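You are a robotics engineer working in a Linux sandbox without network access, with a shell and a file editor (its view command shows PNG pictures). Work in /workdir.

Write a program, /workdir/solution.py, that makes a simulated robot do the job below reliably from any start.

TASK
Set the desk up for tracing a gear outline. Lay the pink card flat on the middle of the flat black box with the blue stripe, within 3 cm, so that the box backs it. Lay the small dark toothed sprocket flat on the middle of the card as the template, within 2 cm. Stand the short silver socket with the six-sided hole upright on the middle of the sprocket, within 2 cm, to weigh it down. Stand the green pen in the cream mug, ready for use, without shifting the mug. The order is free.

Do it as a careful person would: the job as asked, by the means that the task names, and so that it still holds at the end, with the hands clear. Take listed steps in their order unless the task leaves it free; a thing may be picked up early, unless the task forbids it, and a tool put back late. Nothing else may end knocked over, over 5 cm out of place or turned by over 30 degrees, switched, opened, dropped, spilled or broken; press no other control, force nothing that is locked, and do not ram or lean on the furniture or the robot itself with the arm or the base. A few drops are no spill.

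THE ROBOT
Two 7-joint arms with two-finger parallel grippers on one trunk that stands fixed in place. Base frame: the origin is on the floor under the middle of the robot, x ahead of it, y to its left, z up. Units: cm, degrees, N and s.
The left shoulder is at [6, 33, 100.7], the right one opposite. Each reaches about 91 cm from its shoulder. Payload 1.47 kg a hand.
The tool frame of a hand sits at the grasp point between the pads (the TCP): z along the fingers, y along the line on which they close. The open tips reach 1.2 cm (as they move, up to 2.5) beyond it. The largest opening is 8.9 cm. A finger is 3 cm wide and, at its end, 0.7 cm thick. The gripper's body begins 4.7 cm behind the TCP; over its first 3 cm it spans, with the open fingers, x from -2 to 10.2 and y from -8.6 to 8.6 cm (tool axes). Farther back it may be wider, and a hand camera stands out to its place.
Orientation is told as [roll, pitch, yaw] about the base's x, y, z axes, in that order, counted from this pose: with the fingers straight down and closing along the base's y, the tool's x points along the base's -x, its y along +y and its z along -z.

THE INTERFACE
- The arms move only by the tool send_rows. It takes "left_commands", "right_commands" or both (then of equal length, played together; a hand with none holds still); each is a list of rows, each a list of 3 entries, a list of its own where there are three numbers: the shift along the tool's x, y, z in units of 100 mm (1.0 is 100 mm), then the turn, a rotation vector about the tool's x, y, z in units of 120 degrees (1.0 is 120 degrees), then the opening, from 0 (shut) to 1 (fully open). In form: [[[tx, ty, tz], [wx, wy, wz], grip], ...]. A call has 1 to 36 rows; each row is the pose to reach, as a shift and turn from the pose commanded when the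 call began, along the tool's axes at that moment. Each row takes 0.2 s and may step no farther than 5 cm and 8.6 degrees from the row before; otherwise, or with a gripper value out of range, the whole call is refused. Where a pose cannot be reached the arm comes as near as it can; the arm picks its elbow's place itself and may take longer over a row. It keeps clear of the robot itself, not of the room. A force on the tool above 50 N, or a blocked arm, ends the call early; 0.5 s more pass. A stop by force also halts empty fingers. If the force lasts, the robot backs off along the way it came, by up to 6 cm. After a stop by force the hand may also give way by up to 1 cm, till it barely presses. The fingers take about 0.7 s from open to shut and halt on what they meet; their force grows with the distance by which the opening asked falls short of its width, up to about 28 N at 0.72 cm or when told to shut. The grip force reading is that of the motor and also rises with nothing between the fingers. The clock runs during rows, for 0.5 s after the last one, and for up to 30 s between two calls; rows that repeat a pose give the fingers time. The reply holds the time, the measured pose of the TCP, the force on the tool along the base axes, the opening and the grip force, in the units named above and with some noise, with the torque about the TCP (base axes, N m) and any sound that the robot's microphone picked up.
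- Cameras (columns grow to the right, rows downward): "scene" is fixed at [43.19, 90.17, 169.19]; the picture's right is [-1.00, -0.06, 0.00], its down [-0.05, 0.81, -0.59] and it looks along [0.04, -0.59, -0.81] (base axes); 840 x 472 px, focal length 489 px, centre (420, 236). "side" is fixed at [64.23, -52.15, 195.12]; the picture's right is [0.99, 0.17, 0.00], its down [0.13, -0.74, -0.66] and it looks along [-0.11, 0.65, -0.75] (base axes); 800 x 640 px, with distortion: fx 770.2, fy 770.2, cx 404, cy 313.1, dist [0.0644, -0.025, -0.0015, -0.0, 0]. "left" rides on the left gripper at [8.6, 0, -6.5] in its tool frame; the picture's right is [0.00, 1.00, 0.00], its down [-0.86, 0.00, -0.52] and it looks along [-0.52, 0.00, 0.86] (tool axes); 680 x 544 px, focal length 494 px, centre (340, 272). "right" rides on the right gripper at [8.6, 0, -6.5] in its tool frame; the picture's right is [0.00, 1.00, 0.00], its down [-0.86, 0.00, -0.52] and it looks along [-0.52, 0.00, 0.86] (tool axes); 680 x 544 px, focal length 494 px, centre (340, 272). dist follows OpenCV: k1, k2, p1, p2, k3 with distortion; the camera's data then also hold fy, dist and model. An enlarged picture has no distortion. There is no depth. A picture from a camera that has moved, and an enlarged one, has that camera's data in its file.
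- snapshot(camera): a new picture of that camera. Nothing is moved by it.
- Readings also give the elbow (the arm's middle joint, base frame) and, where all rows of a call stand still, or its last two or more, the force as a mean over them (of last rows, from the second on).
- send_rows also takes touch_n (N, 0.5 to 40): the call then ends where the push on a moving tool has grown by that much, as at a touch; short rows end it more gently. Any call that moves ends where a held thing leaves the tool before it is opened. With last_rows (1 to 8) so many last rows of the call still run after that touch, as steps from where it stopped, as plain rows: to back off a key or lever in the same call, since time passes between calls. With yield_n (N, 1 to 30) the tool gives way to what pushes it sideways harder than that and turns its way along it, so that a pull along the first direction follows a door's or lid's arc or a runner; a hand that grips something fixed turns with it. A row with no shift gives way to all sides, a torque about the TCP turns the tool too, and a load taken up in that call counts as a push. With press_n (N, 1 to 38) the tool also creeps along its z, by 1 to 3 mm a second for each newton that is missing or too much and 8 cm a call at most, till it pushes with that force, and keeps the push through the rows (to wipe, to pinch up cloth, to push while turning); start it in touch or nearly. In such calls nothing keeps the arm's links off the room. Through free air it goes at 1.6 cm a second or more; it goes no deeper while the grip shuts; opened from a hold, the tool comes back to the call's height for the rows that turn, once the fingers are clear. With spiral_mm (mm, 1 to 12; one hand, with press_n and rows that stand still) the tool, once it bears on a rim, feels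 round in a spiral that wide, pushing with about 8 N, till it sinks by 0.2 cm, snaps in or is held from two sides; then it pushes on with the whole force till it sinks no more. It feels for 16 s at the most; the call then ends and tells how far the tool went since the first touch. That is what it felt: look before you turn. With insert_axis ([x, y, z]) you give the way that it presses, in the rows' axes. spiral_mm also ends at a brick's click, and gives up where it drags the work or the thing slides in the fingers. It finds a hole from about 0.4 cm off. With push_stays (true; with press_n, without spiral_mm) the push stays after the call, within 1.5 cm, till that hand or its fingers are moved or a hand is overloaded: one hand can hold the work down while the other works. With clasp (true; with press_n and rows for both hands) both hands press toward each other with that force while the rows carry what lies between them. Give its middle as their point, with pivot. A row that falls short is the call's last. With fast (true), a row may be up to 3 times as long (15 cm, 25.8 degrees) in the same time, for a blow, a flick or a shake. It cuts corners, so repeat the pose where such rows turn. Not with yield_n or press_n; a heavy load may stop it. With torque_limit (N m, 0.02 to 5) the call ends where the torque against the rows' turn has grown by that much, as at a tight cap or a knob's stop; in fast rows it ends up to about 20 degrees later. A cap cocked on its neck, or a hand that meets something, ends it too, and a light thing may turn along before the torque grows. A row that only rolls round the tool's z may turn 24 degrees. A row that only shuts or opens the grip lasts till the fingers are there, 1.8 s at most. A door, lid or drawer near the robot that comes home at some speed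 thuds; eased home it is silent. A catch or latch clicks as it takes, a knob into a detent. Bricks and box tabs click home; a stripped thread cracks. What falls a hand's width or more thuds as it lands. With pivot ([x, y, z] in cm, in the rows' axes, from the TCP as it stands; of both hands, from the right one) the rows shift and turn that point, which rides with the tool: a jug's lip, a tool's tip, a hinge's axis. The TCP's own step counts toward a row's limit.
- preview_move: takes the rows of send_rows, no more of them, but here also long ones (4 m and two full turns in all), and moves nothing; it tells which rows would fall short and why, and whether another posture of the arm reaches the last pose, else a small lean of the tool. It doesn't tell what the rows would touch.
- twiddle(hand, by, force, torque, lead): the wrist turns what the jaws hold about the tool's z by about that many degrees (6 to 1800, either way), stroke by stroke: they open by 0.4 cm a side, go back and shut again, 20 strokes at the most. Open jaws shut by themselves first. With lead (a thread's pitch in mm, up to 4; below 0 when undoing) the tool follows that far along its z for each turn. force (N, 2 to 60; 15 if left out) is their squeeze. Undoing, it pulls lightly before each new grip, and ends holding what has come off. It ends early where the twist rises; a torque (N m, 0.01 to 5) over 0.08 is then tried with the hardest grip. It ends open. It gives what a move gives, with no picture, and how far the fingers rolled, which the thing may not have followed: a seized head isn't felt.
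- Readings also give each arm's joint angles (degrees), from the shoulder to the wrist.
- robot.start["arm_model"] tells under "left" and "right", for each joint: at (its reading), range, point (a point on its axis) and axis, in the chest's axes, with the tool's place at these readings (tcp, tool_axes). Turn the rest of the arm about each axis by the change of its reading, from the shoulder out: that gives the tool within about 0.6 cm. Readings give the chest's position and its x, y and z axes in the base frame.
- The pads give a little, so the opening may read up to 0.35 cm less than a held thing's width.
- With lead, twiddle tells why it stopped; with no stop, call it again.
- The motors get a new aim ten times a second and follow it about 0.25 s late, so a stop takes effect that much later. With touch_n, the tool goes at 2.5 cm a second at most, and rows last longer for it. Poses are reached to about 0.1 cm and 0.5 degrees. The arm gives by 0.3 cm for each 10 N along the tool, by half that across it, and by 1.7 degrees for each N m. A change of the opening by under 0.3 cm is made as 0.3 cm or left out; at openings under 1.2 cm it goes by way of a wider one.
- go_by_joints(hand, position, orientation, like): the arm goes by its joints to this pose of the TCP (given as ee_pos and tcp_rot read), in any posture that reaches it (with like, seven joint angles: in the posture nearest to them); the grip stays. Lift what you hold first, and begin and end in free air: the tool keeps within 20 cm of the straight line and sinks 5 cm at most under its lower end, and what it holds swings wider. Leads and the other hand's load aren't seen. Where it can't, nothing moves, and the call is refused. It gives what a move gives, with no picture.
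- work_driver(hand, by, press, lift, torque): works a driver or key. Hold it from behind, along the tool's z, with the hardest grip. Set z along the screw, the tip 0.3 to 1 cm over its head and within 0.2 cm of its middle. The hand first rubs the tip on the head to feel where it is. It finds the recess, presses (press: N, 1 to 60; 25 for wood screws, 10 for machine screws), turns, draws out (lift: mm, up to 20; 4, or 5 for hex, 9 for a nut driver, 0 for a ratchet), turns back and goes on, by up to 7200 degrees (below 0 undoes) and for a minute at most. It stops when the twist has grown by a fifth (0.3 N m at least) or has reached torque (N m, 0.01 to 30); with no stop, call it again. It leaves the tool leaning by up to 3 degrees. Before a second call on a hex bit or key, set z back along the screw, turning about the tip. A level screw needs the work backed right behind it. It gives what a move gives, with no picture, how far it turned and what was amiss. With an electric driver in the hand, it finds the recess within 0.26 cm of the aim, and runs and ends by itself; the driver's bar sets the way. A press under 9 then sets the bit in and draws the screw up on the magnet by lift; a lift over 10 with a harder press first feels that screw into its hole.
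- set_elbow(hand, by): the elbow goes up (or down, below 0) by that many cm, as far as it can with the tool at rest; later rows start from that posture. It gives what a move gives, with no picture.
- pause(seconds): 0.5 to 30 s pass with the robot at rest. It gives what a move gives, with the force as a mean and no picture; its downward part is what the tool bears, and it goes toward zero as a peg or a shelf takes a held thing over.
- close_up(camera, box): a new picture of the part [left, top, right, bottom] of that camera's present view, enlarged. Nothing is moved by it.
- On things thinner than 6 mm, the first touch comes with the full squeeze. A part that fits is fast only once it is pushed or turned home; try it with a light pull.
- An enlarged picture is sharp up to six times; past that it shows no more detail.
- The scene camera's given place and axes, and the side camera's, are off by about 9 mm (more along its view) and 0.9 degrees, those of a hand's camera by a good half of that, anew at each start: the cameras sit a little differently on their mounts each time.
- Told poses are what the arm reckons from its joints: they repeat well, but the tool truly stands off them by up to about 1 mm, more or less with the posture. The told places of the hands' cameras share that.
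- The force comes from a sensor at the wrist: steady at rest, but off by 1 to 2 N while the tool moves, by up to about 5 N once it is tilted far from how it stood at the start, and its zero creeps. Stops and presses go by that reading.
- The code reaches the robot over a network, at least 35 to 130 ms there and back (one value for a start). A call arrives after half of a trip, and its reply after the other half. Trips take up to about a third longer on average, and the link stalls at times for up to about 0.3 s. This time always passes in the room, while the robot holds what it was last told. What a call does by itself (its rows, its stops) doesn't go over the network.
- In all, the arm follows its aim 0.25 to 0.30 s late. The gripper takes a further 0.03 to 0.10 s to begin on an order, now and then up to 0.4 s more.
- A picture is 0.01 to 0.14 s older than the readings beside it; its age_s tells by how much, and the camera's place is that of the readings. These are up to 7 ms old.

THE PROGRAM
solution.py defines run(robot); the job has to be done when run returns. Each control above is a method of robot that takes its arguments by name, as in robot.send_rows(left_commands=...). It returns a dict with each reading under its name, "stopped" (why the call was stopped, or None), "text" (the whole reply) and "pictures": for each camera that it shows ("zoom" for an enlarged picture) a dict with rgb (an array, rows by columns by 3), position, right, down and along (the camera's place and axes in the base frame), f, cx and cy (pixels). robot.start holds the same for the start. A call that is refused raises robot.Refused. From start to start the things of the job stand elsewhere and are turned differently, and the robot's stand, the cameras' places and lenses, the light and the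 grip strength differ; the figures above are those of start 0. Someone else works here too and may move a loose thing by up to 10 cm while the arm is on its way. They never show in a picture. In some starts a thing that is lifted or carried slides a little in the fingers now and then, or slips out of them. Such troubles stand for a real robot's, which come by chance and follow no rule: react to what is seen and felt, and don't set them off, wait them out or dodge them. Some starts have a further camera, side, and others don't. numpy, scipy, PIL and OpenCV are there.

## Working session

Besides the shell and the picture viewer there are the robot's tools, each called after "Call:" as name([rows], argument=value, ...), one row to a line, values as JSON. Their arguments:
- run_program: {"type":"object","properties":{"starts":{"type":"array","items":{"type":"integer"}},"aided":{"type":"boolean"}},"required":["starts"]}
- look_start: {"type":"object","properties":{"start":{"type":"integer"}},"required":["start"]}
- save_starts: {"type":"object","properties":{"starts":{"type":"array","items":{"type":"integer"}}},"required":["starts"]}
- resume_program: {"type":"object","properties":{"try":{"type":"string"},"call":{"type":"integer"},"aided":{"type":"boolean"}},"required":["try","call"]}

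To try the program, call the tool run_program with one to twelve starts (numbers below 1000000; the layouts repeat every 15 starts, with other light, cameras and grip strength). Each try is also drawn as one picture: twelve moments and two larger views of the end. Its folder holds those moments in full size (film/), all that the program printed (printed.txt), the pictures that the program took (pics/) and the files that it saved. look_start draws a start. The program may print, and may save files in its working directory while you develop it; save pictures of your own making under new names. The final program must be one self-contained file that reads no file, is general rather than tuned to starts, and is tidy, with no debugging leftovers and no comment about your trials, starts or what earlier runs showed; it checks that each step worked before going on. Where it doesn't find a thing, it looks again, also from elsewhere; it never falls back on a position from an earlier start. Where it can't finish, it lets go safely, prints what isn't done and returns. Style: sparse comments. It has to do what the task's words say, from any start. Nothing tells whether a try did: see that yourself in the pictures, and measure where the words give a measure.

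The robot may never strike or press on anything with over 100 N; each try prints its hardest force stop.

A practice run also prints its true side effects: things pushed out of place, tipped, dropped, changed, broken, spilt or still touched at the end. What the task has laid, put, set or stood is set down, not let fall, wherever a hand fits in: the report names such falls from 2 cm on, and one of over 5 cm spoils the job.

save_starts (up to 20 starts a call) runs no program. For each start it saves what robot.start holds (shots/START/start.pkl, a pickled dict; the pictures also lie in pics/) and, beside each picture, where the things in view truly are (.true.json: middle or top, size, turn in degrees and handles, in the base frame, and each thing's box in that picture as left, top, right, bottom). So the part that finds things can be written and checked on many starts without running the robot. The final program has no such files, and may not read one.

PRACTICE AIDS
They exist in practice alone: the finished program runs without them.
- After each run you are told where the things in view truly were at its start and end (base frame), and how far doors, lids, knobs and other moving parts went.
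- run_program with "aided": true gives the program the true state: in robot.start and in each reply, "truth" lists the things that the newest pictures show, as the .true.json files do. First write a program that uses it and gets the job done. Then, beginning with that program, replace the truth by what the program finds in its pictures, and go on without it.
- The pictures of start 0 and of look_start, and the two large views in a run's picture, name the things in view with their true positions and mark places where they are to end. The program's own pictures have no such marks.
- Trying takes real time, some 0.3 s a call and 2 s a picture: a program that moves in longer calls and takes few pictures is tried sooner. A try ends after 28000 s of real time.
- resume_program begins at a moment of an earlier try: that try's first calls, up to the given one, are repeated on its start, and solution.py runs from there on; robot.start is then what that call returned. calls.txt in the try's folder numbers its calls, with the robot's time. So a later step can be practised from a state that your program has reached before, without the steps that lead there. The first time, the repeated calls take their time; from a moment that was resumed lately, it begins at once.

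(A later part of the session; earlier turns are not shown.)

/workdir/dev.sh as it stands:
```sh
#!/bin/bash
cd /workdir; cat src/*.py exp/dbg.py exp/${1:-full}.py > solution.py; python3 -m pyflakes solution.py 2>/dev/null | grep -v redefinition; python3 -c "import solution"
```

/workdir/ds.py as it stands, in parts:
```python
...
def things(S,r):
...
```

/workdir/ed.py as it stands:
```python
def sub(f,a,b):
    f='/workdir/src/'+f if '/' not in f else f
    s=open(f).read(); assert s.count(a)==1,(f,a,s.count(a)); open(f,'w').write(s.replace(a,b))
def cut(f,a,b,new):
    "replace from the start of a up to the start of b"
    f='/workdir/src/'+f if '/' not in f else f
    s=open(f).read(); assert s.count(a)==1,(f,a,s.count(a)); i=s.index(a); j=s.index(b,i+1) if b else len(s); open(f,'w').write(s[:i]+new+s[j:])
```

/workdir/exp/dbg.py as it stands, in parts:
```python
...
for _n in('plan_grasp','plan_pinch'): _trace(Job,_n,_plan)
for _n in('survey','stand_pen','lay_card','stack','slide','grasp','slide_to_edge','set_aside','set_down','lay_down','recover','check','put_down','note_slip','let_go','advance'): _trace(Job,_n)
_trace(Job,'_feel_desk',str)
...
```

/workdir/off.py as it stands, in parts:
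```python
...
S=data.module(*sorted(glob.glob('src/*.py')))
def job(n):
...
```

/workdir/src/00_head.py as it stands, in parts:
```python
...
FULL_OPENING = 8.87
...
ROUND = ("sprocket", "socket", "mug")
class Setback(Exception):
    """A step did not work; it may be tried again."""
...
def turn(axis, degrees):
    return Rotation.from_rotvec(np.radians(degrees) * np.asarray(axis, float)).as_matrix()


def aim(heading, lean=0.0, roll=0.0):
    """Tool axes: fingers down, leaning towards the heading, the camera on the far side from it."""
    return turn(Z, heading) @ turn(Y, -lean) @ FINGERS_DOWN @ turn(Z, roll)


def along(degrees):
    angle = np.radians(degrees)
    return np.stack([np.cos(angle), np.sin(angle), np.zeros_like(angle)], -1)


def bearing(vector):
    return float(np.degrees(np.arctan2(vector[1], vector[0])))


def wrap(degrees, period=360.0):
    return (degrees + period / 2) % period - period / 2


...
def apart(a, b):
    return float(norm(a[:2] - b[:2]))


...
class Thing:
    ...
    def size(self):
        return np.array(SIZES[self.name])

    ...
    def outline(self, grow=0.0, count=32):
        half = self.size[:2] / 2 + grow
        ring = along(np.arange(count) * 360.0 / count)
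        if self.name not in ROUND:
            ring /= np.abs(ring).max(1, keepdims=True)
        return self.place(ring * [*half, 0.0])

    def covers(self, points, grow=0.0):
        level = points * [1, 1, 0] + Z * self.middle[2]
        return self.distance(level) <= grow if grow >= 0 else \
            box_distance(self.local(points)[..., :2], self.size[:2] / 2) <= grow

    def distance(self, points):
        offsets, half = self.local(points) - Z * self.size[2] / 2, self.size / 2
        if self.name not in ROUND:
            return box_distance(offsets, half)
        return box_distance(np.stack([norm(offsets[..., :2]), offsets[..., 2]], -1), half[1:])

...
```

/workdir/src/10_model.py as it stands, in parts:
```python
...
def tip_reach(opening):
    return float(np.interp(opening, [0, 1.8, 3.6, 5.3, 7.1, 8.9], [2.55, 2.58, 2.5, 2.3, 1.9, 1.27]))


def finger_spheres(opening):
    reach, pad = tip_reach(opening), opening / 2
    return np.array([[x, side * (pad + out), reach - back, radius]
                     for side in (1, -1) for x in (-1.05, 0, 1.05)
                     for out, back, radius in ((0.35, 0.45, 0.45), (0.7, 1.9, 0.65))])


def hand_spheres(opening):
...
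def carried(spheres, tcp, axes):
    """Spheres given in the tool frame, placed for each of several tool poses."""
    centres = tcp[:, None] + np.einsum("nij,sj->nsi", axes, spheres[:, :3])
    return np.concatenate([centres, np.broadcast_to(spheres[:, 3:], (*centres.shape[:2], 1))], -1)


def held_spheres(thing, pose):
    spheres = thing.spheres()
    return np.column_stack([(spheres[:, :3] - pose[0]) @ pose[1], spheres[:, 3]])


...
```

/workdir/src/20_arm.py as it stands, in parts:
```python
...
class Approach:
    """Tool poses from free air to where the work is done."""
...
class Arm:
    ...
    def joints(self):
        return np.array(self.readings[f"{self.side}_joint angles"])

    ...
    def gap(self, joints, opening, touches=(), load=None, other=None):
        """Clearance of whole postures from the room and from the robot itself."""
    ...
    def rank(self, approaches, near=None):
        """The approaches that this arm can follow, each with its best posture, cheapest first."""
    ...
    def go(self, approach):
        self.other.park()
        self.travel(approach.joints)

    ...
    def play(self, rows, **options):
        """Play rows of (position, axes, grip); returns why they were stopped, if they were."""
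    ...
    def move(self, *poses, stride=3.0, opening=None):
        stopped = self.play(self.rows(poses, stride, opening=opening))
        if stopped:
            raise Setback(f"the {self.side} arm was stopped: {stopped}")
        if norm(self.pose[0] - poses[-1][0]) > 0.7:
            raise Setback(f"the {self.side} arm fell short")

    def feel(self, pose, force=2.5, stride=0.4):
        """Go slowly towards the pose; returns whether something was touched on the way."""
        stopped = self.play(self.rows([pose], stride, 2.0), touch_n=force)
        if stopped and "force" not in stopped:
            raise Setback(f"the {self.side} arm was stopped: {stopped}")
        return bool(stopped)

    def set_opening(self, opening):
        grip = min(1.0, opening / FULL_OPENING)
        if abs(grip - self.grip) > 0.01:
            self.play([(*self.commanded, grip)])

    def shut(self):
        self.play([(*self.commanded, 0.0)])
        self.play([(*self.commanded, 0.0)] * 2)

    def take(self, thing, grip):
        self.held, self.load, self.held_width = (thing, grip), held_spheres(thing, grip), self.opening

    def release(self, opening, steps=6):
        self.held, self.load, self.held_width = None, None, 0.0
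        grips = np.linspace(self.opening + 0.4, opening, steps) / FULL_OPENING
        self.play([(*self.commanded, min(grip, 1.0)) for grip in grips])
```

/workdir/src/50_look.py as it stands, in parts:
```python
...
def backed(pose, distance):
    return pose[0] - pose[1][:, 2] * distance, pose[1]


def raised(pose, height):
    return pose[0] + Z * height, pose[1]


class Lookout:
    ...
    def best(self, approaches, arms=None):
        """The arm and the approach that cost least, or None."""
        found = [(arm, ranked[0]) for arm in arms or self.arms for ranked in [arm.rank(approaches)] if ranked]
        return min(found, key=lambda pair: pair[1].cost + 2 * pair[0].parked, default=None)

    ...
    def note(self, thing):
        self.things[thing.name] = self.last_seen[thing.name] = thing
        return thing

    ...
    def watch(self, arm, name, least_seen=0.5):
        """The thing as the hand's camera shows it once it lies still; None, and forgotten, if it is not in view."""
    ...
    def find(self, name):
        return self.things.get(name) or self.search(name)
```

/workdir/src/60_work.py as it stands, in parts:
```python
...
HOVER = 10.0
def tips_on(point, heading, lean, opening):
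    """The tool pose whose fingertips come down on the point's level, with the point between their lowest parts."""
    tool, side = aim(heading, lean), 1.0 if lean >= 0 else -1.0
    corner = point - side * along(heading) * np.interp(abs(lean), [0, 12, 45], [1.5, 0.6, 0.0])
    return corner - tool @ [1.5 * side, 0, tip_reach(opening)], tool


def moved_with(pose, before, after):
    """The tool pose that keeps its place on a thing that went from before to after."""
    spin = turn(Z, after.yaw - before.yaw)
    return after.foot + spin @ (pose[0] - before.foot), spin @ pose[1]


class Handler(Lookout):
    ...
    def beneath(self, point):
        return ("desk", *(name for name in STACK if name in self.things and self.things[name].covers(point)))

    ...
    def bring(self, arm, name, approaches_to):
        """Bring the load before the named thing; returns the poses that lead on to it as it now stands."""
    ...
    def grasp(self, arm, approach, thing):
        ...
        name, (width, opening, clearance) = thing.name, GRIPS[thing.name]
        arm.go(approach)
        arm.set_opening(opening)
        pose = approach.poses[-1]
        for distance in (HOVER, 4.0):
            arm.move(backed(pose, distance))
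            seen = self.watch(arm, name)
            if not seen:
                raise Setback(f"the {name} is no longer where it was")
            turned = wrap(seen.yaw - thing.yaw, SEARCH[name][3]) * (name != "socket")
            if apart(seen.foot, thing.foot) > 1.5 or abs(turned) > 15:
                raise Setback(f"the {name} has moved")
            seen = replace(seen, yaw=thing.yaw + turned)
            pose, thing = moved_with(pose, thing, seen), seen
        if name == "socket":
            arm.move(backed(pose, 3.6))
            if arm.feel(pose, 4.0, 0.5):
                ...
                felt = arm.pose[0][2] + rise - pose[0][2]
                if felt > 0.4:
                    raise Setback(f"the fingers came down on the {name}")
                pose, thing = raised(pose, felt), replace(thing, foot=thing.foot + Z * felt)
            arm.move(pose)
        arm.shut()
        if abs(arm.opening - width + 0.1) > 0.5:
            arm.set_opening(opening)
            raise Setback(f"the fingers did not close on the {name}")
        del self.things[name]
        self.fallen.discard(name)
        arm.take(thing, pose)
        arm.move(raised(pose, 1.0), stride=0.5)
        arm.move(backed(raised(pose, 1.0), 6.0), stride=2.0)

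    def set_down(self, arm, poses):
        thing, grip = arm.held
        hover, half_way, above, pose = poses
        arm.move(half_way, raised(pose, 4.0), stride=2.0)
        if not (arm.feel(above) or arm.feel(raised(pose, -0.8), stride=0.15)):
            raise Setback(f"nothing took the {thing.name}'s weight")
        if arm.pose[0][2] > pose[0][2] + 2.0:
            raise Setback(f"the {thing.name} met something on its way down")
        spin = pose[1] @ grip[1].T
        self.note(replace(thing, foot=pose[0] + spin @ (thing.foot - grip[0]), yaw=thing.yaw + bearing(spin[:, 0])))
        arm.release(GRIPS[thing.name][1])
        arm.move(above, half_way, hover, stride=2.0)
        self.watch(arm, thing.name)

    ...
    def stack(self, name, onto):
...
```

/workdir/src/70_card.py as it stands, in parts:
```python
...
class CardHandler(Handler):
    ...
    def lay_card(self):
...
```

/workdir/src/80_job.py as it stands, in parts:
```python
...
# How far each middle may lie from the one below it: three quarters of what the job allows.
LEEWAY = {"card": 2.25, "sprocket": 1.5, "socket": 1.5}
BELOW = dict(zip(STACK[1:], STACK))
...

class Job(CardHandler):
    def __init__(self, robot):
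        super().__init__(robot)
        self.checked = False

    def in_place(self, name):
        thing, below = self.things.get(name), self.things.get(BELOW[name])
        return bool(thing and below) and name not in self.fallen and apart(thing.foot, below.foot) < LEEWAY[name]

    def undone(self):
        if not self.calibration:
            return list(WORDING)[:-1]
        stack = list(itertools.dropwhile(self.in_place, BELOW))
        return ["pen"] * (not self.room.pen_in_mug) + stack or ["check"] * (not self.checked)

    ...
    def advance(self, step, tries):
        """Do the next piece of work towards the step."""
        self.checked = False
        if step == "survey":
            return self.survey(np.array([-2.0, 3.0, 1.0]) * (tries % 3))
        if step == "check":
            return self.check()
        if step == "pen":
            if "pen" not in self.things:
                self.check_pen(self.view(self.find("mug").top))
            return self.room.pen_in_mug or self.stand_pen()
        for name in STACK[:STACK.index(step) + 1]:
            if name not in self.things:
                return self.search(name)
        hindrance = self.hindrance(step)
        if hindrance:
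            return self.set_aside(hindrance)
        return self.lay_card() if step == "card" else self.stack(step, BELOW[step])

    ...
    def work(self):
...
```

View /workdir/v/a.png

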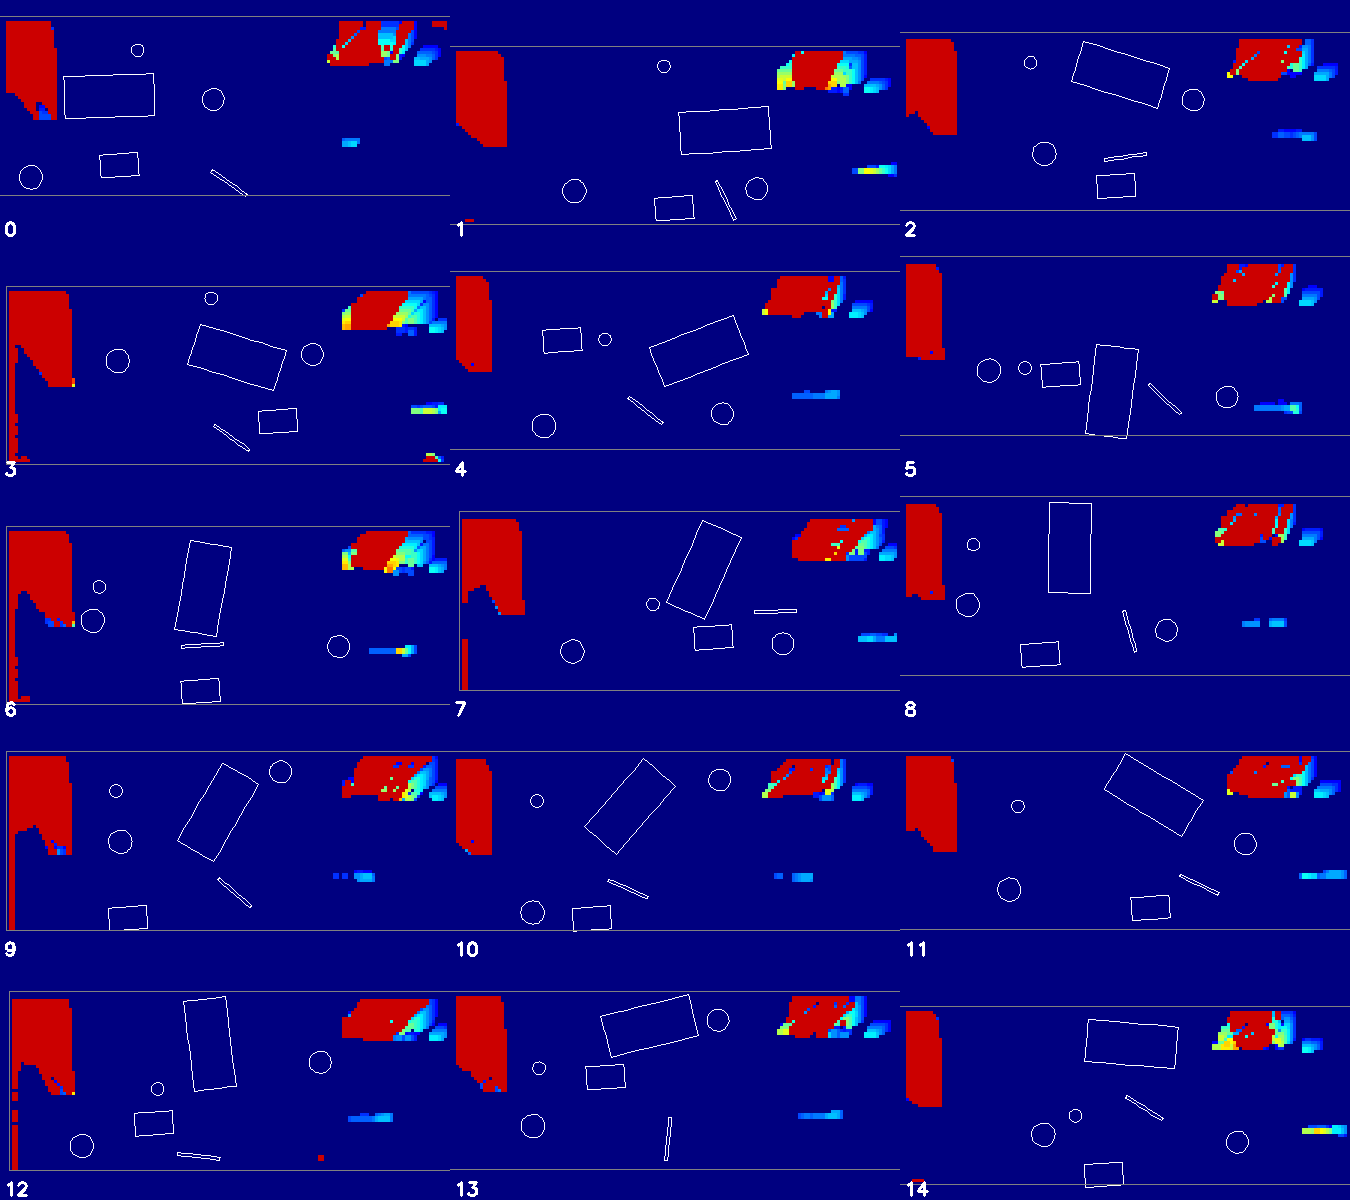

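```bash
cd /workdir && rm -rf src_bak2 && cp -r src src_bak2 && git mv 2>/dev/null; mv src/70_card.py src/70_flat.py && cat > src/70_flat.py <<'EOF'
# ---------------------------------------------------------------- flat things

# How far inside the desk's edge a flat thing's middle stays while the rest overhangs.
LEDGE = 1.1
FLAT_OPENING = 3.6
SLIDING_PRESS = {"card": 4.0, "sprocket": 7.0}


class FlatHandler(Handler):
    """Slides a flat thing over the desk's front edge, takes it there by its faces and lays it down."""

    def slide_route(self, thing, goal):
        """Places for the thing's middle on a clear way to the goal, or None."""
        def clear(a, b):
            steps = np.linspace(a, b, 2 + int(apart(a, b)))[:, None] - thing.foot + thing.outline() + Z * 0.3
            gaps = self.room.distance(steps, ("desk", thing.name)).min(1)
            return gaps.min() > min(1.2, gaps[0] - 0.1)

        start = thing.foot
        if clear(start, goal):
            return [goal]
        corners = [np.array([x, y, goal[2]]) for x in np.arange(goal[0] + 2, start[0] + 8, 3.0)
                   for y in np.arange(min(goal[1], start[1]) - 18, max(goal[1], start[1]) + 18, 3.0)]
        corners.sort(key=lambda corner: apart(start, corner) + apart(corner, goal))
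        return next(([corner, goal] for corner in corners if clear(start, corner) and clear(corner, goal)), None)

    def slides(self, thing, route, offset):
        """Ways to press on the thing, that far from its middle, and draw it along the route."""
        places = [thing.foot] + [a + (b - a) * t for a, b in zip([thing.foot, *route], route)
                                 for t in np.linspace(0, 1, 2 + int(apart(a, b) / 5))[1:]]
        touches, approaches = (thing.name, *self.beneath(thing.foot)), []
        for heading, lean in itertools.product(range(0, 360, 15), (0, -15, -30)):
            poses = [tips_on(place + offset + Z * thing.size[2], heading, lean, FLAT_OPENING) for place in places]
            across = 0.0 if thing.name in ROUND else abs(wrap(heading - thing.yaw + 90, 180))
            approaches.append(Approach([backed(poses[0], HOVER), *poses, backed(poses[-1], HOVER)], FLAT_OPENING,
                                       touches, cost=across / 30 + abs(lean) / 4))
        return approaches

    def slide(self, arm, approach, thing):
        name = thing.name
        arm.go(approach)
        arm.set_opening(FLAT_OPENING)
        seen = self.watch(arm, name)
        if not seen or apart(seen.foot, thing.foot) > 1.0:
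            raise Setback(f"the {name} is no longer where it was")
        first, *rest = [(tcp + seen.foot - thing.foot, tool) for tcp, tool in approach.poses[1:-1]]
        rest[-1] = approach.poses[-2]
        arm.move(raised(first, 0.8))
        if not arm.feel(raised(first, -0.6), stride=0.2):
            raise Setback(f"the {name} was not felt")
        drop = arm.commanded[0][2] - first[0][2]
        rows = [(*arm.commanded, arm.grip)] * 4 + arm.rows([raised(pose, drop) for pose in rest], 0.6)
        stopped = arm.play(rows + rows[-1:] * 2, press_n=SLIDING_PRESS[name])
        self.fallen.discard(name)
        self.note(replace(seen, foot=seen.foot + (arm.pose[0] - first[0]) * [1, 1, 0]))
        arm.move(raised(arm.commanded, 1.0), stride=0.5)
        arm.move(backed(arm.commanded, HOVER - 1))
        self.watch(arm, name)
        if stopped:
            raise Setback(f"the {name}'s slide was stopped: {stopped}")

    def edge_pinches(self, thing):
        """Ways to take the thing by its faces where it overhangs the desk's front edge, and lift it in over the desk."""
        ray = thing.middle - np.outer(np.arange(0, 8, 0.05), X)
        rim = ray[thing.covers(ray)][-1]
        approaches = []
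        for heading, roll in itertools.product(range(-60, 61, 10), (90, -90)):
            depth = min(self.room.front - 0.55 - 1.5 * abs(np.sin(np.radians(heading))), rim[0] + 1.8)
            tool = aim(heading, 90, roll)
            pose = np.array([depth, rim[1], rim[2] + 0.1]) - tool[:, 2] * tip_reach(0), tool
            lift = [(pose[0] + X * inward + Z * up, tool) for inward, up in ((0, 3), (2.5, 5), (4, 8))]
            approaches.append(Approach([backed(pose, 6.0), pose, *lift], FLAT_OPENING, (thing.name,),
                                       held_spheres(thing, pose), abs(heading) / 12))
        return approaches

    def layings(self, thing, grip, foot, yaw):
        """Ways to bring the thing, held in this pose, down at the foot with its far edge first."""
        load, touches, approaches = held_spheres(thing, grip), (thing.name, *self.beneath(foot)), []
        for spin, share, pitch in itertools.product(np.arange(0, 360, 15.0), (0.0, 0.5), (26, 32, 38)):
            laid = replace(thing, foot=foot, yaw=yaw + spin)
            tcp, tool = moved_with(grip, thing, laid)
            heading, inward = bearing(tool[:, 2]), bearing(foot - tcp - tool[:, 2] * tip_reach(0))
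            skew = share * wrap(inward - heading)
            downhill = along(heading + skew)
            tilt = np.degrees(np.arcsin(np.sin(np.radians(pitch)) / np.cos(np.radians(skew))))
            rim = laid.outline()
            hinge, tip = rim[(rim @ downhill).argmax()], turn(np.cross(Z, downhill), tilt)
            # The far edge creeps on a little as the thing is let down.
            pose = hinge + tip @ (tcp - hinge) - 0.8 * along(inward), tip @ tool
            steep = turn(np.cross(Z, along(heading)), 50) @ tool
            askew = 0.0 if thing.name in ROUND else abs(np.sin(np.radians(spin)))
            cost = 3 * askew + (tip @ (foot - hinge))[2] + abs(pitch - 32) / 6
            approaches.append(Approach([(foot - 17 * steep[:, 2], steep), raised(pose, 3.5), pose], FLAT_OPENING,
                                       touches, load, cost))
        return approaches

    def lay_down(self, arm, poses):
        """Rest the load's far edge, then let its near edge down on the lower finger and draw that away."""
        thing = arm.held[0]
        hover, above, pose = poses
        arm.move(above, stride=2.0)
        if not arm.feel(raised(pose, 0.8), 1.5):
            arm.feel(raised(pose, -0.8), 1.5, 0.15)
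        if arm.pose[0][2] > pose[0][2] + 2.5:
            raise Setback(f"the {thing.name} met something on its way down")
        tcp, tool = arm.commanded

        def room_below(opening):
            spheres = carried(np.vstack([finger_spheres(opening), hand_spheres(opening)]), tcp[None], tool[None])
            return self.room.gap(spheres, (thing.name,))[0]

        opening = next((wide for wide in np.arange(FULL_OPENING, 2.0, -0.3) if room_below(wide) > 0.3), 2.0)
        arm.release(opening, 12)
        self.last_seen[thing.name] = replace(thing, foot=hover[0] + 17 * hover[1][:, 2])
        low = tcp - Z * np.clip(room_below(opening) - 0.4, 0.0, 2.0)
        back = along(bearing(tool[:, 2])) * 3.5
        arm.move((low, tool), (low - back, tool), stride=0.5)
        arm.move(backed((low - back, tool), 3.0), hover)
        self.watch(arm, thing.name)

    def plan_pinch(self, thing, below):
        plans = []
        for arm in self.arms:
            for pinch in arm.rank(self.edge_pinches(thing))[:2]:
                for laying in arm.rank(self.layings(thing, pinch.poses[1], below.top, below.yaw), pinch.joints)[:1]:
                    plans.append((pinch.cost + laying.cost, arm, pinch))
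        return min(plans, key=lambda plan: plan[0], default=None)

    def slide_to_edge(self, thing, below):
        plans = []
        for aside in (0, 6, -6, 12, -12, 18, -18, 24, -24, 32, -32, 40, -40):
            if plans and min(plan[0] for plan in plans) < abs(aside) / 3 + 24:
                break
            goal = np.array([self.room.front + LEDGE, thing.foot[1] + aside, thing.foot[2]])
            route = self.slide_route(thing, goal)
            pinch = route and self.plan_pinch(replace(thing, foot=goal), below)
            if pinch:
                if apart(thing.foot, goal) > 9:
                    route[-1] = goal + 1.5 * X
                found = self.best(self.slides(thing, route, (1.6 if thing.name == "card" else 0.8) * X))
                if found:
                    plans.append((pinch[0] + found[1].cost + abs(aside) / 3 + 3 * len(route), *found))
        if not plans:
            raise Setback(f"there is no way to slide the {thing.name} to the desk's edge")
        self.slide(*min(plans, key=lambda plan: plan[0])[1:], thing)

    def lay(self, name, onto):
        below, thing = self.find(onto), self.find(name)
        if self.things["box"].covers(thing.foot):
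            found = self.best(self.slides(thing, [below.top], np.zeros(3)))
            if not found:
                raise Setback(f"the {name} is out of reach")
            return self.slide(*found, thing)
        plan = thing.foot[0] < self.room.front + LEDGE + 0.5 and self.plan_pinch(thing, below)
        if not plan:
            return self.slide_to_edge(thing, below)
        _, arm, pinch = plan
        _, grip, *lift = pinch.poses
        arm.set_opening(FLAT_OPENING)
        arm.go(pinch)
        if arm.feel(grip, 4.0, 0.5):
            raise Setback(f"the fingers met something on the way to the {name}")
        arm.shut()
        del self.things[name]
        if not 0.1 < arm.opening < thing.size[2] + 0.3:
            arm.set_opening(FLAT_OPENING)
            raise Setback(f"the fingers did not close on the {name}")
        arm.take(thing, grip)
        arm.move(*lift, stride=1.5)
        self.lay_down(arm, self.bring(arm, onto, lambda below: self.layings(thing, grip, below.top, below.yaw)))


EOF
python3 - <<'EOF'
from ed import *
sub('80_job.py','class Job(CardHandler)','class Job(FlatHandler)')
sub('80_job.py','return self.lay_card() if step == "card" else self.stack(step, BELOW[step])','return (self.stack if step == "socket" else self.lay)(step, BELOW[step])')
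s=open('exp/dbg.py').read().replace("'lay_card'","'lay'"); open('exp/dbg.py','w').write(s)
EOF
cat > t7.py <<'EOF'
from off import *
import sys
def show(J,n,name,onto):
    thing,below=J.things[name],J.things[onto]
    got=[]
    J.slide=lambda arm,ap,th: got.append((arm,ap))
    t=time.time()
    try: J.slide_to_edge(thing,below)
    except S.Setback as e: print(n,name,e); return
    arm,ap=got[0]; d=(ap.poses[-2][0]-ap.poses[1][0]); end=S.replace(thing,foot=np.array([J.room.front+1.1,thing.foot[1]+d[1],thing.foot[2]]))
    p=J.plan_pinch(end,below); lay=p[1].rank(J.layings(end,p[2].poses[1],below.top,below.yaw),p[2].joints)[0]
    print(n,name,'front %.0f'%J.room.front,arm.side,'slide cost %.1f lean %d'%(ap.cost,np.degrees(np.arccos(-ap.poses[1][1][2,2]))),thing.foot[:2],'->',end.foot[:2],'pinch',p[1].side,'%.1f head %d'%(p[2].cost,S.bearing(p[2].poses[1][1][:,2])),p[2].joints.astype(int),'lay %.1f pitch %d'%(lay.cost,-np.degrees(np.arcsin(lay.poses[-1][1][2,2]))),'%.1fs'%(time.time()-t))
for n in map(int,sys.argv[1:]) if sys.argv[1:] else range(15):
    J,R=job(n); box=J.things['box']; del J.things['pen']; J.room.pen_in_mug=True
    show(J,n,'card','box')
    J.note(S.replace(J.things['card'],foot=box.top,yaw=box.yaw))
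    show(J,n,'sprocket','card')
EOF
python3 t7.py
```

```text
0 card front 35 left slide cost 3.7 lean 0 [44.9 35.2] -> [36.  35.2] pinch left 15.3 head -59 [-52  34 -18 139  52 102  89] lay 7.9 pitch 32 11.1s
0 sprocket front 35 left slide cost 3.8 lean 0 [66.8  3.9] -> [36.   3.9] pinch left 11.4 head 0 [ 63  36  34 146 -88 109  87] lay 6.1 pitch 38 3.6s
1 card front 25 right slide cost 2.9 lean 0 [30.6  0.2] -> [26.2  0.2] pinch right 13.7 head -29 [ 88  52  18  99 -57 119  74] lay 5.8 pitch 32 6.2s
1 sprocket front 25 left slide cost 4.2 lean 0 [ 37.1 -27.3] -> [ 26.2 -27.3] pinch left 13.4 head -29 [  78   45   26  119 -117   99 -114] lay 6.0 pitch 32 8.3s
2 card front 30 right slide cost 2.8 lean 0 [38.   2.9] -> [31.   2.9] pinch left 13.2 head 29 [ 85  46  14 110 -58 112  75] lay 5.5 pitch 32 5.6s
2 sprocket front 30 right slide cost 4.5 lean 0 [ 66.7 -22.8] -> [ 31.  -22.8] pinch left 11.9 head -9 [  92   48    9  105  -94   96 -116] lay 6.4 pitch 38 4.9s
3 card front 25 left slide cost 3.3 lean 0 [ 39.6 -17.7] -> [ 26.2 -17.7] pinch left 11.9 head 0 [  76   60   39   99  -97  123 -116] lay 7.8 pitch 38 10.9s
3 sprocket front 25 right slide cost 4.9 lean 0 [ 61.9 -29.2] -> [ 26.2 -17.2] pinch left 11.9 head 0 [  75   60   40  101  -97  124 -115] lay 6.7 pitch 38 13.3s
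4 card front 30 left slide cost 3.6 lean 0 [66.6 37.5] -> [31.2 13.5] pinch right 10.9 head 0 [ 92  45  11 112 -83 101  68] lay 6.7 pitch 38 11.7s
4 sprocket front 30 left slide cost 2.7 lean 0 [ 42.  -15.8] -> [ 31.2 -15.8] pinch left 10.9 head 0 [ 92  47  11 107 -84 101  66] lay 5.5 pitch 38 4.8s
5 card front 35 left slide cost 3.2 lean 0 [55.2 21.4] -> [36.  21.4] pinch right 11.7 head 9 [  91   46    4  109  -96   90 -114] lay 6.8 pitch 38 5.6s
5 sprocket front 35 right slide cost 3.0 lean 0 [ 47.7 -34. ] -> [ 36. -34.] pinch left 14.3 head -40 [  80   43    5  114 -134   77 -108] lay 5.1 pitch 32 6.1s
6 card front 25 right slide cost 2.9 lean 0 [29.6  8.1] -> [26.2  8.1] pinch right 12.4 head -9 [  84   51   27  106  -76  118 -107] lay 6.6 pitch 32 4.4s/workdir/t7.py:12: RuntimeWarning: invalid value encountered in arccos
  print(n,name,'front %.0f'%J.room.front,arm.side,'slide cost %.1f lean %d'%(ap.cost,np.degrees(np.arccos(-ap.poses[1][1][2,2]))),thing.foot[:2],'->',end.foot[:2],'pinch',p[1].side,'%.1f head %d'%(p[2].cost,S.bearing(p[2].poses[1][1][:,2])),p[2].joints.astype(int),'lay %.1f pitch %d'%(lay.cost,-np.degrees(np.arcsin(lay.poses[-1][1][2,2]))),'%.1fs'%(time.time()-t))
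Traceback (most recent call last):
  File "/workdir/t7.py", line 17, in <module>
    show(J,n,'sprocket','card')
    ~~~~^^^^^^^^^^^^^^^^^^^^^^^
  File "/workdir/t7.py", line 12, in show
    print(n,name,'front %.0f'%J.room.front,arm.side,'slide cost %.1f lean %d'%(ap.cost,np.degrees(np.arccos(-ap.poses[1][1][2,2]))),thing.foot[:2],'->',end.foot[:2],'pinch',p[1].side,'%.1f head %d'%(p[2].cost,S.bearing(p[2].poses[1][1][:,2])),p[2].joints.astype(int),'lay %.1f pitch %d'%(lay.cost,-np.degrees(np.arcsin(lay.poses[-1][1][2,2]))),'%.1fs'%(time.time()-t))
                                                    ~~~~~~~~~~~~~~~~~~~~~~~~~^~~~~~~~~~~~~~~~~~~~~~~~~~~~~~~~~~~~~~~~~~~~~~~~~~~~~~
ValueError: cannot convert float NaN to integer
```

```bash
cd /workdir && sed -i 's/np.arccos(-ap.poses\[1\]\[1\]\[2,2\])/np.arccos(min(1,-ap.poses[1][1][2,2]))/' t7.py && nproc && (for s in "6 7" "8 9" "10 11" "12 13" "14"; do OMP_NUM_THREADS=1 python3 t7.py $s > /tmp/t7_${s// /_}.txt 2>&1 & done; wait; cat /tmp/t7_6_7.txt /tmp/t7_8_9.txt /tmp/t7_10_11.txt /tmp/t7_12_13.txt /tmp/t7_14.txt); cat > exp/sp.py <<'EOF'
@guarded
def run(robot):
    job=Job(robot); job.room.pen_in_mug=False
    job.undone=lambda: [s for s in Job.undone(job) if s in('survey','card','sprocket')]
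    print(job.work())
EOF
./dev.sh sp
```

```text
2
6 card front 25 right slide cost 2.9 lean 0 [29.6  8.1] -> [26.2  8.1] pinch right 12.4 head -9 [  84   51   27  106  -76  118 -107] lay 6.6 pitch 32 12.6s
6 sprocket front 25 right slide cost 4.9 lean 0 [ 44.5 -37.9] -> [ 26.2 -49.9] pinch right 13.0 head 29 [-78  39 -29 133  49 110 -93] lay 5.7 pitch 32 35.4s
7 card front 30 right slide cost 3.3 lean 0 [ 47.5 -12.8] -> [ 31.  -12.8] pinch left 10.9 head 0 [ 93  44  11 113 -82 101  69] lay 8.1 pitch 38 13.0s
7 sprocket front 30 right slide cost 4.8 lean 0 [ 45.4 -36. ] -> [ 31. -36.] pinch right 15.5 head 59 [-48  37 -30 139  47 108  83] lay 5.5 pitch 32 36.0s
8 card front 35 left slide cost 3.6 lean 0 [41.8 28.2] -> [36.  28.2] pinch left 15.3 head 50 [ 60  32  17 143 -54 100 -89] lay 5.8 pitch 32 22.5s
8 sprocket front 35 right slide cost 2.4 lean 0 [ 49.9 -13.9] -> [ 36.  -13.9] pinch left 10.8 head 0 [ 86  44  10 113 -88  98  68] lay 6.0 pitch 38 11.6s
9 card front 30 left slide cost 5.6 lean 0 [33.9 32.3] -> [31.  26.3] pinch right 12.6 head 19 [  77   49   24  111 -111  100 -116] lay 6.6 pitch 32 50.7s
9 sprocket front 30 right slide cost 18.8 lean 29 [ 82.7 -18.6] -> [ 31.  -12.6] pinch left 10.8 head 0 [ 92  44  11 114 -82 101  69] lay 5.7 pitch 38 54.6s
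10 card front 30 right slide cost 4.1 lean 0 [33.8 27.7] -> [31.  27.7] pinch right 13.4 head 29 [  72   45   25  119 -123   96 -114] lay 6.4 pitch 32 24.9s
10 sprocket front 30 right slide cost 12.2 lean 29 [ 80.  -14.9] -> [ 31.  -14.9] pinch left 10.9 head 0 [ 92  46  11 109 -83 101  66] lay 5.7 pitch 38 42.1s
11 card front 30 left slide cost 3.0 lean 0 [37.4 -8.5] -> [31.2 -8.5] pinch left 11.7 head 9 [ 91  46  12 109 -74 105  69] lay 6.4 pitch 32 16.1s
11 sprocket front 30 right slide cost 4.8 lean 0 [ 58.7 -40.2] -> [ 31.2 -40.2] pinch right 14.7 head 50 [-56  37 -30 138  49 108  84] lay 5.5 pitch 32 34.3s
12 card front 30 left slide cost 3.7 lean 0 [45.5 23.7] -> [31.  17.7] pinch right 11.1 head 0 [  96   49    6  102  -82   99 -116] lay 7.6 pitch 38 23.2s
12 sprocket front 30 right slide cost 4.3 lean 0 [ 65.9 -31.8] -> [31.  -7.8] pinch left 11.7 head 9 [ 91  45  12 111 -73 105  70] lay 5.8 pitch 38 49.2s
13 card front 30 left slide cost 4.6 lean 0 [61.  23.1] -> [31.2 23.1] pinch right 11.9 head 9 [  97   48    3  104  -91   92 -116] lay 6.6 pitch 32 27.3s
13 sprocket front 30 right slide cost 12.8 lean 29 [ 79.9 -14.4] -> [ 31.2 -14.4] pinch left 10.9 head 0 [ 92  46  11 110 -83 101  67] lay 5.8 pitch 38 29.1s
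14 card front 25 right slide cost 2.9 lean 0 [28.4  7. ] -> [26.2  7. ] pinch right 13.1 head -19 [ 94  53  14  96 -64 115  68] lay 5.5 pitch 32 13.9s
14 sprocket front 25 right slide cost 4.7 lean 0 [ 39.3 -37.5] -> [ 26.2 -49.5] pinch right 13.1 head 29 [-78  39 -29 134  49 110 -94] lay 5.9 pitch 32 40.7s
```

Call:
run_program(starts=[2,13], aided=true)

```text
start 2: the program ran to its end; ended at 212 s after 109 calls; force stops 0; side effects: none; picture: runs/020_start2/film.png
truly, at the start (base frame, cm): index card middle [38.1, 2.9, 82.1], turned -86.0 degrees; drive belt box middle [75.2, 1.4, 84.0], turned -18.0 degrees; thirteen-tooth sprocket middle [66.8, -22.9, 82.3], turned -48.0 degrees; socket middle [79.3, 31.7, 83.8], turned 18.0 degrees; pen middle [47.7, -0.2, 82.5], turned -81.0 degrees; mug middle [50.0, 28.5, 86.7], turned 58.0 degrees
truly, at the end (base frame, cm): index card middle [74.4, 1.4, 86.1], turned -107.0 degrees; drive belt box middle [75.2, 1.4, 84.0], turned -18.0 degrees; thirteen-tooth sprocket middle [74.1, 1.4, 86.5], turned -101.0 degrees; socket middle [79.3, 31.7, 83.8], turned 18.0 degrees; pen middle [47.7, -0.2, 82.5], turned -81.0 degrees; mug middle [50.0, 28.5, 86.7], turned 58.0 degrees
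truly, parts that move: radio volume knob turns from 0 (shut) to 270 (open) degrees: 0 at the start, 0 to 0 on the way, 0 at the end; key cabinet door turns from 0 (shut) to 105 (open) degrees: 0 at the start, 0 to 0 on the way, 0 at the end; radio tuning knob turns from 0 (shut) to 270 (open) degrees: 0 at the start, 0 to 0 on the way, 0 at the end
[]

start 13: the program ran to its end; ended at 302 s after 134 calls; force stops 0; side effects: none; picture: runs/020_start13/film.png
truly, at the start (base frame, cm): index card middle [61.0, 23.1, 82.1], turned -86.0 degrees; drive belt box middle [77.7, 8.4, 84.0], turned -166.0 degrees; thirteen-tooth sprocket middle [79.6, -14.4, 82.3], turned 40.0 degrees; socket middle [63.8, 45.2, 83.8], turned -166.0 degrees; pen middle [40.3, 2.4, 82.5], turned 174.0 degrees; mug middle [44.6, 49.0, 86.7], turned 90.0 degrees; ring binder middle [70.0, 60.0, 97.9], turned -90.0 degrees
truly, at the end (base frame, cm): index card middle [77.2, 8.4, 86.1], turned -76.0 degrees; drive belt box middle [77.7, 8.4, 84.0], turned -166.0 degrees; thirteen-tooth sprocket middle [76.4, 8.3, 86.5], turned 54.0 degrees; socket middle [63.8, 45.2, 83.8], turned -166.0 degrees; pen middle [40.3, 2.4, 82.5], turned 174.0 degrees; mug middle [44.6, 49.0, 86.7], turned 90.0 degrees
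truly, parts that move: key cabinet door turns from 0 (shut) to 105 (open) degrees: 0 at the start, 0 to 0 on the way, 0 at the end; desk chest top drawer slides from 0 (shut) to 416 (open) mm: 0 at the start, 0 to 0 on the way, 0 at the end; desk chest second drawer slides from 0 (shut) to 416 (open) mm: 0 at the start, 0 to 0 on the way, 0 at the end
Setback: no clear way for the right arm
Setback: the right arm was stopped: stopped (right hand): the arm was blocked (hand on something outside); the commanded pose is now the measured one
Setback: the right arm was stopped: stopped in row 2 (left hand): the arm was blocked (arm near the other arm); the commanded pose is now the measured one
Setback: the right arm fell short
Setback: the right arm fell short
Setback: the right arm refused a move: it found no way there; nothing moved
Setback: the right arm fell short
Setback: the right arm fell short
Setback: the right arm fell short
Setback: the right arm fell short
Setback: the sprocket is no longer where it was
[]
```

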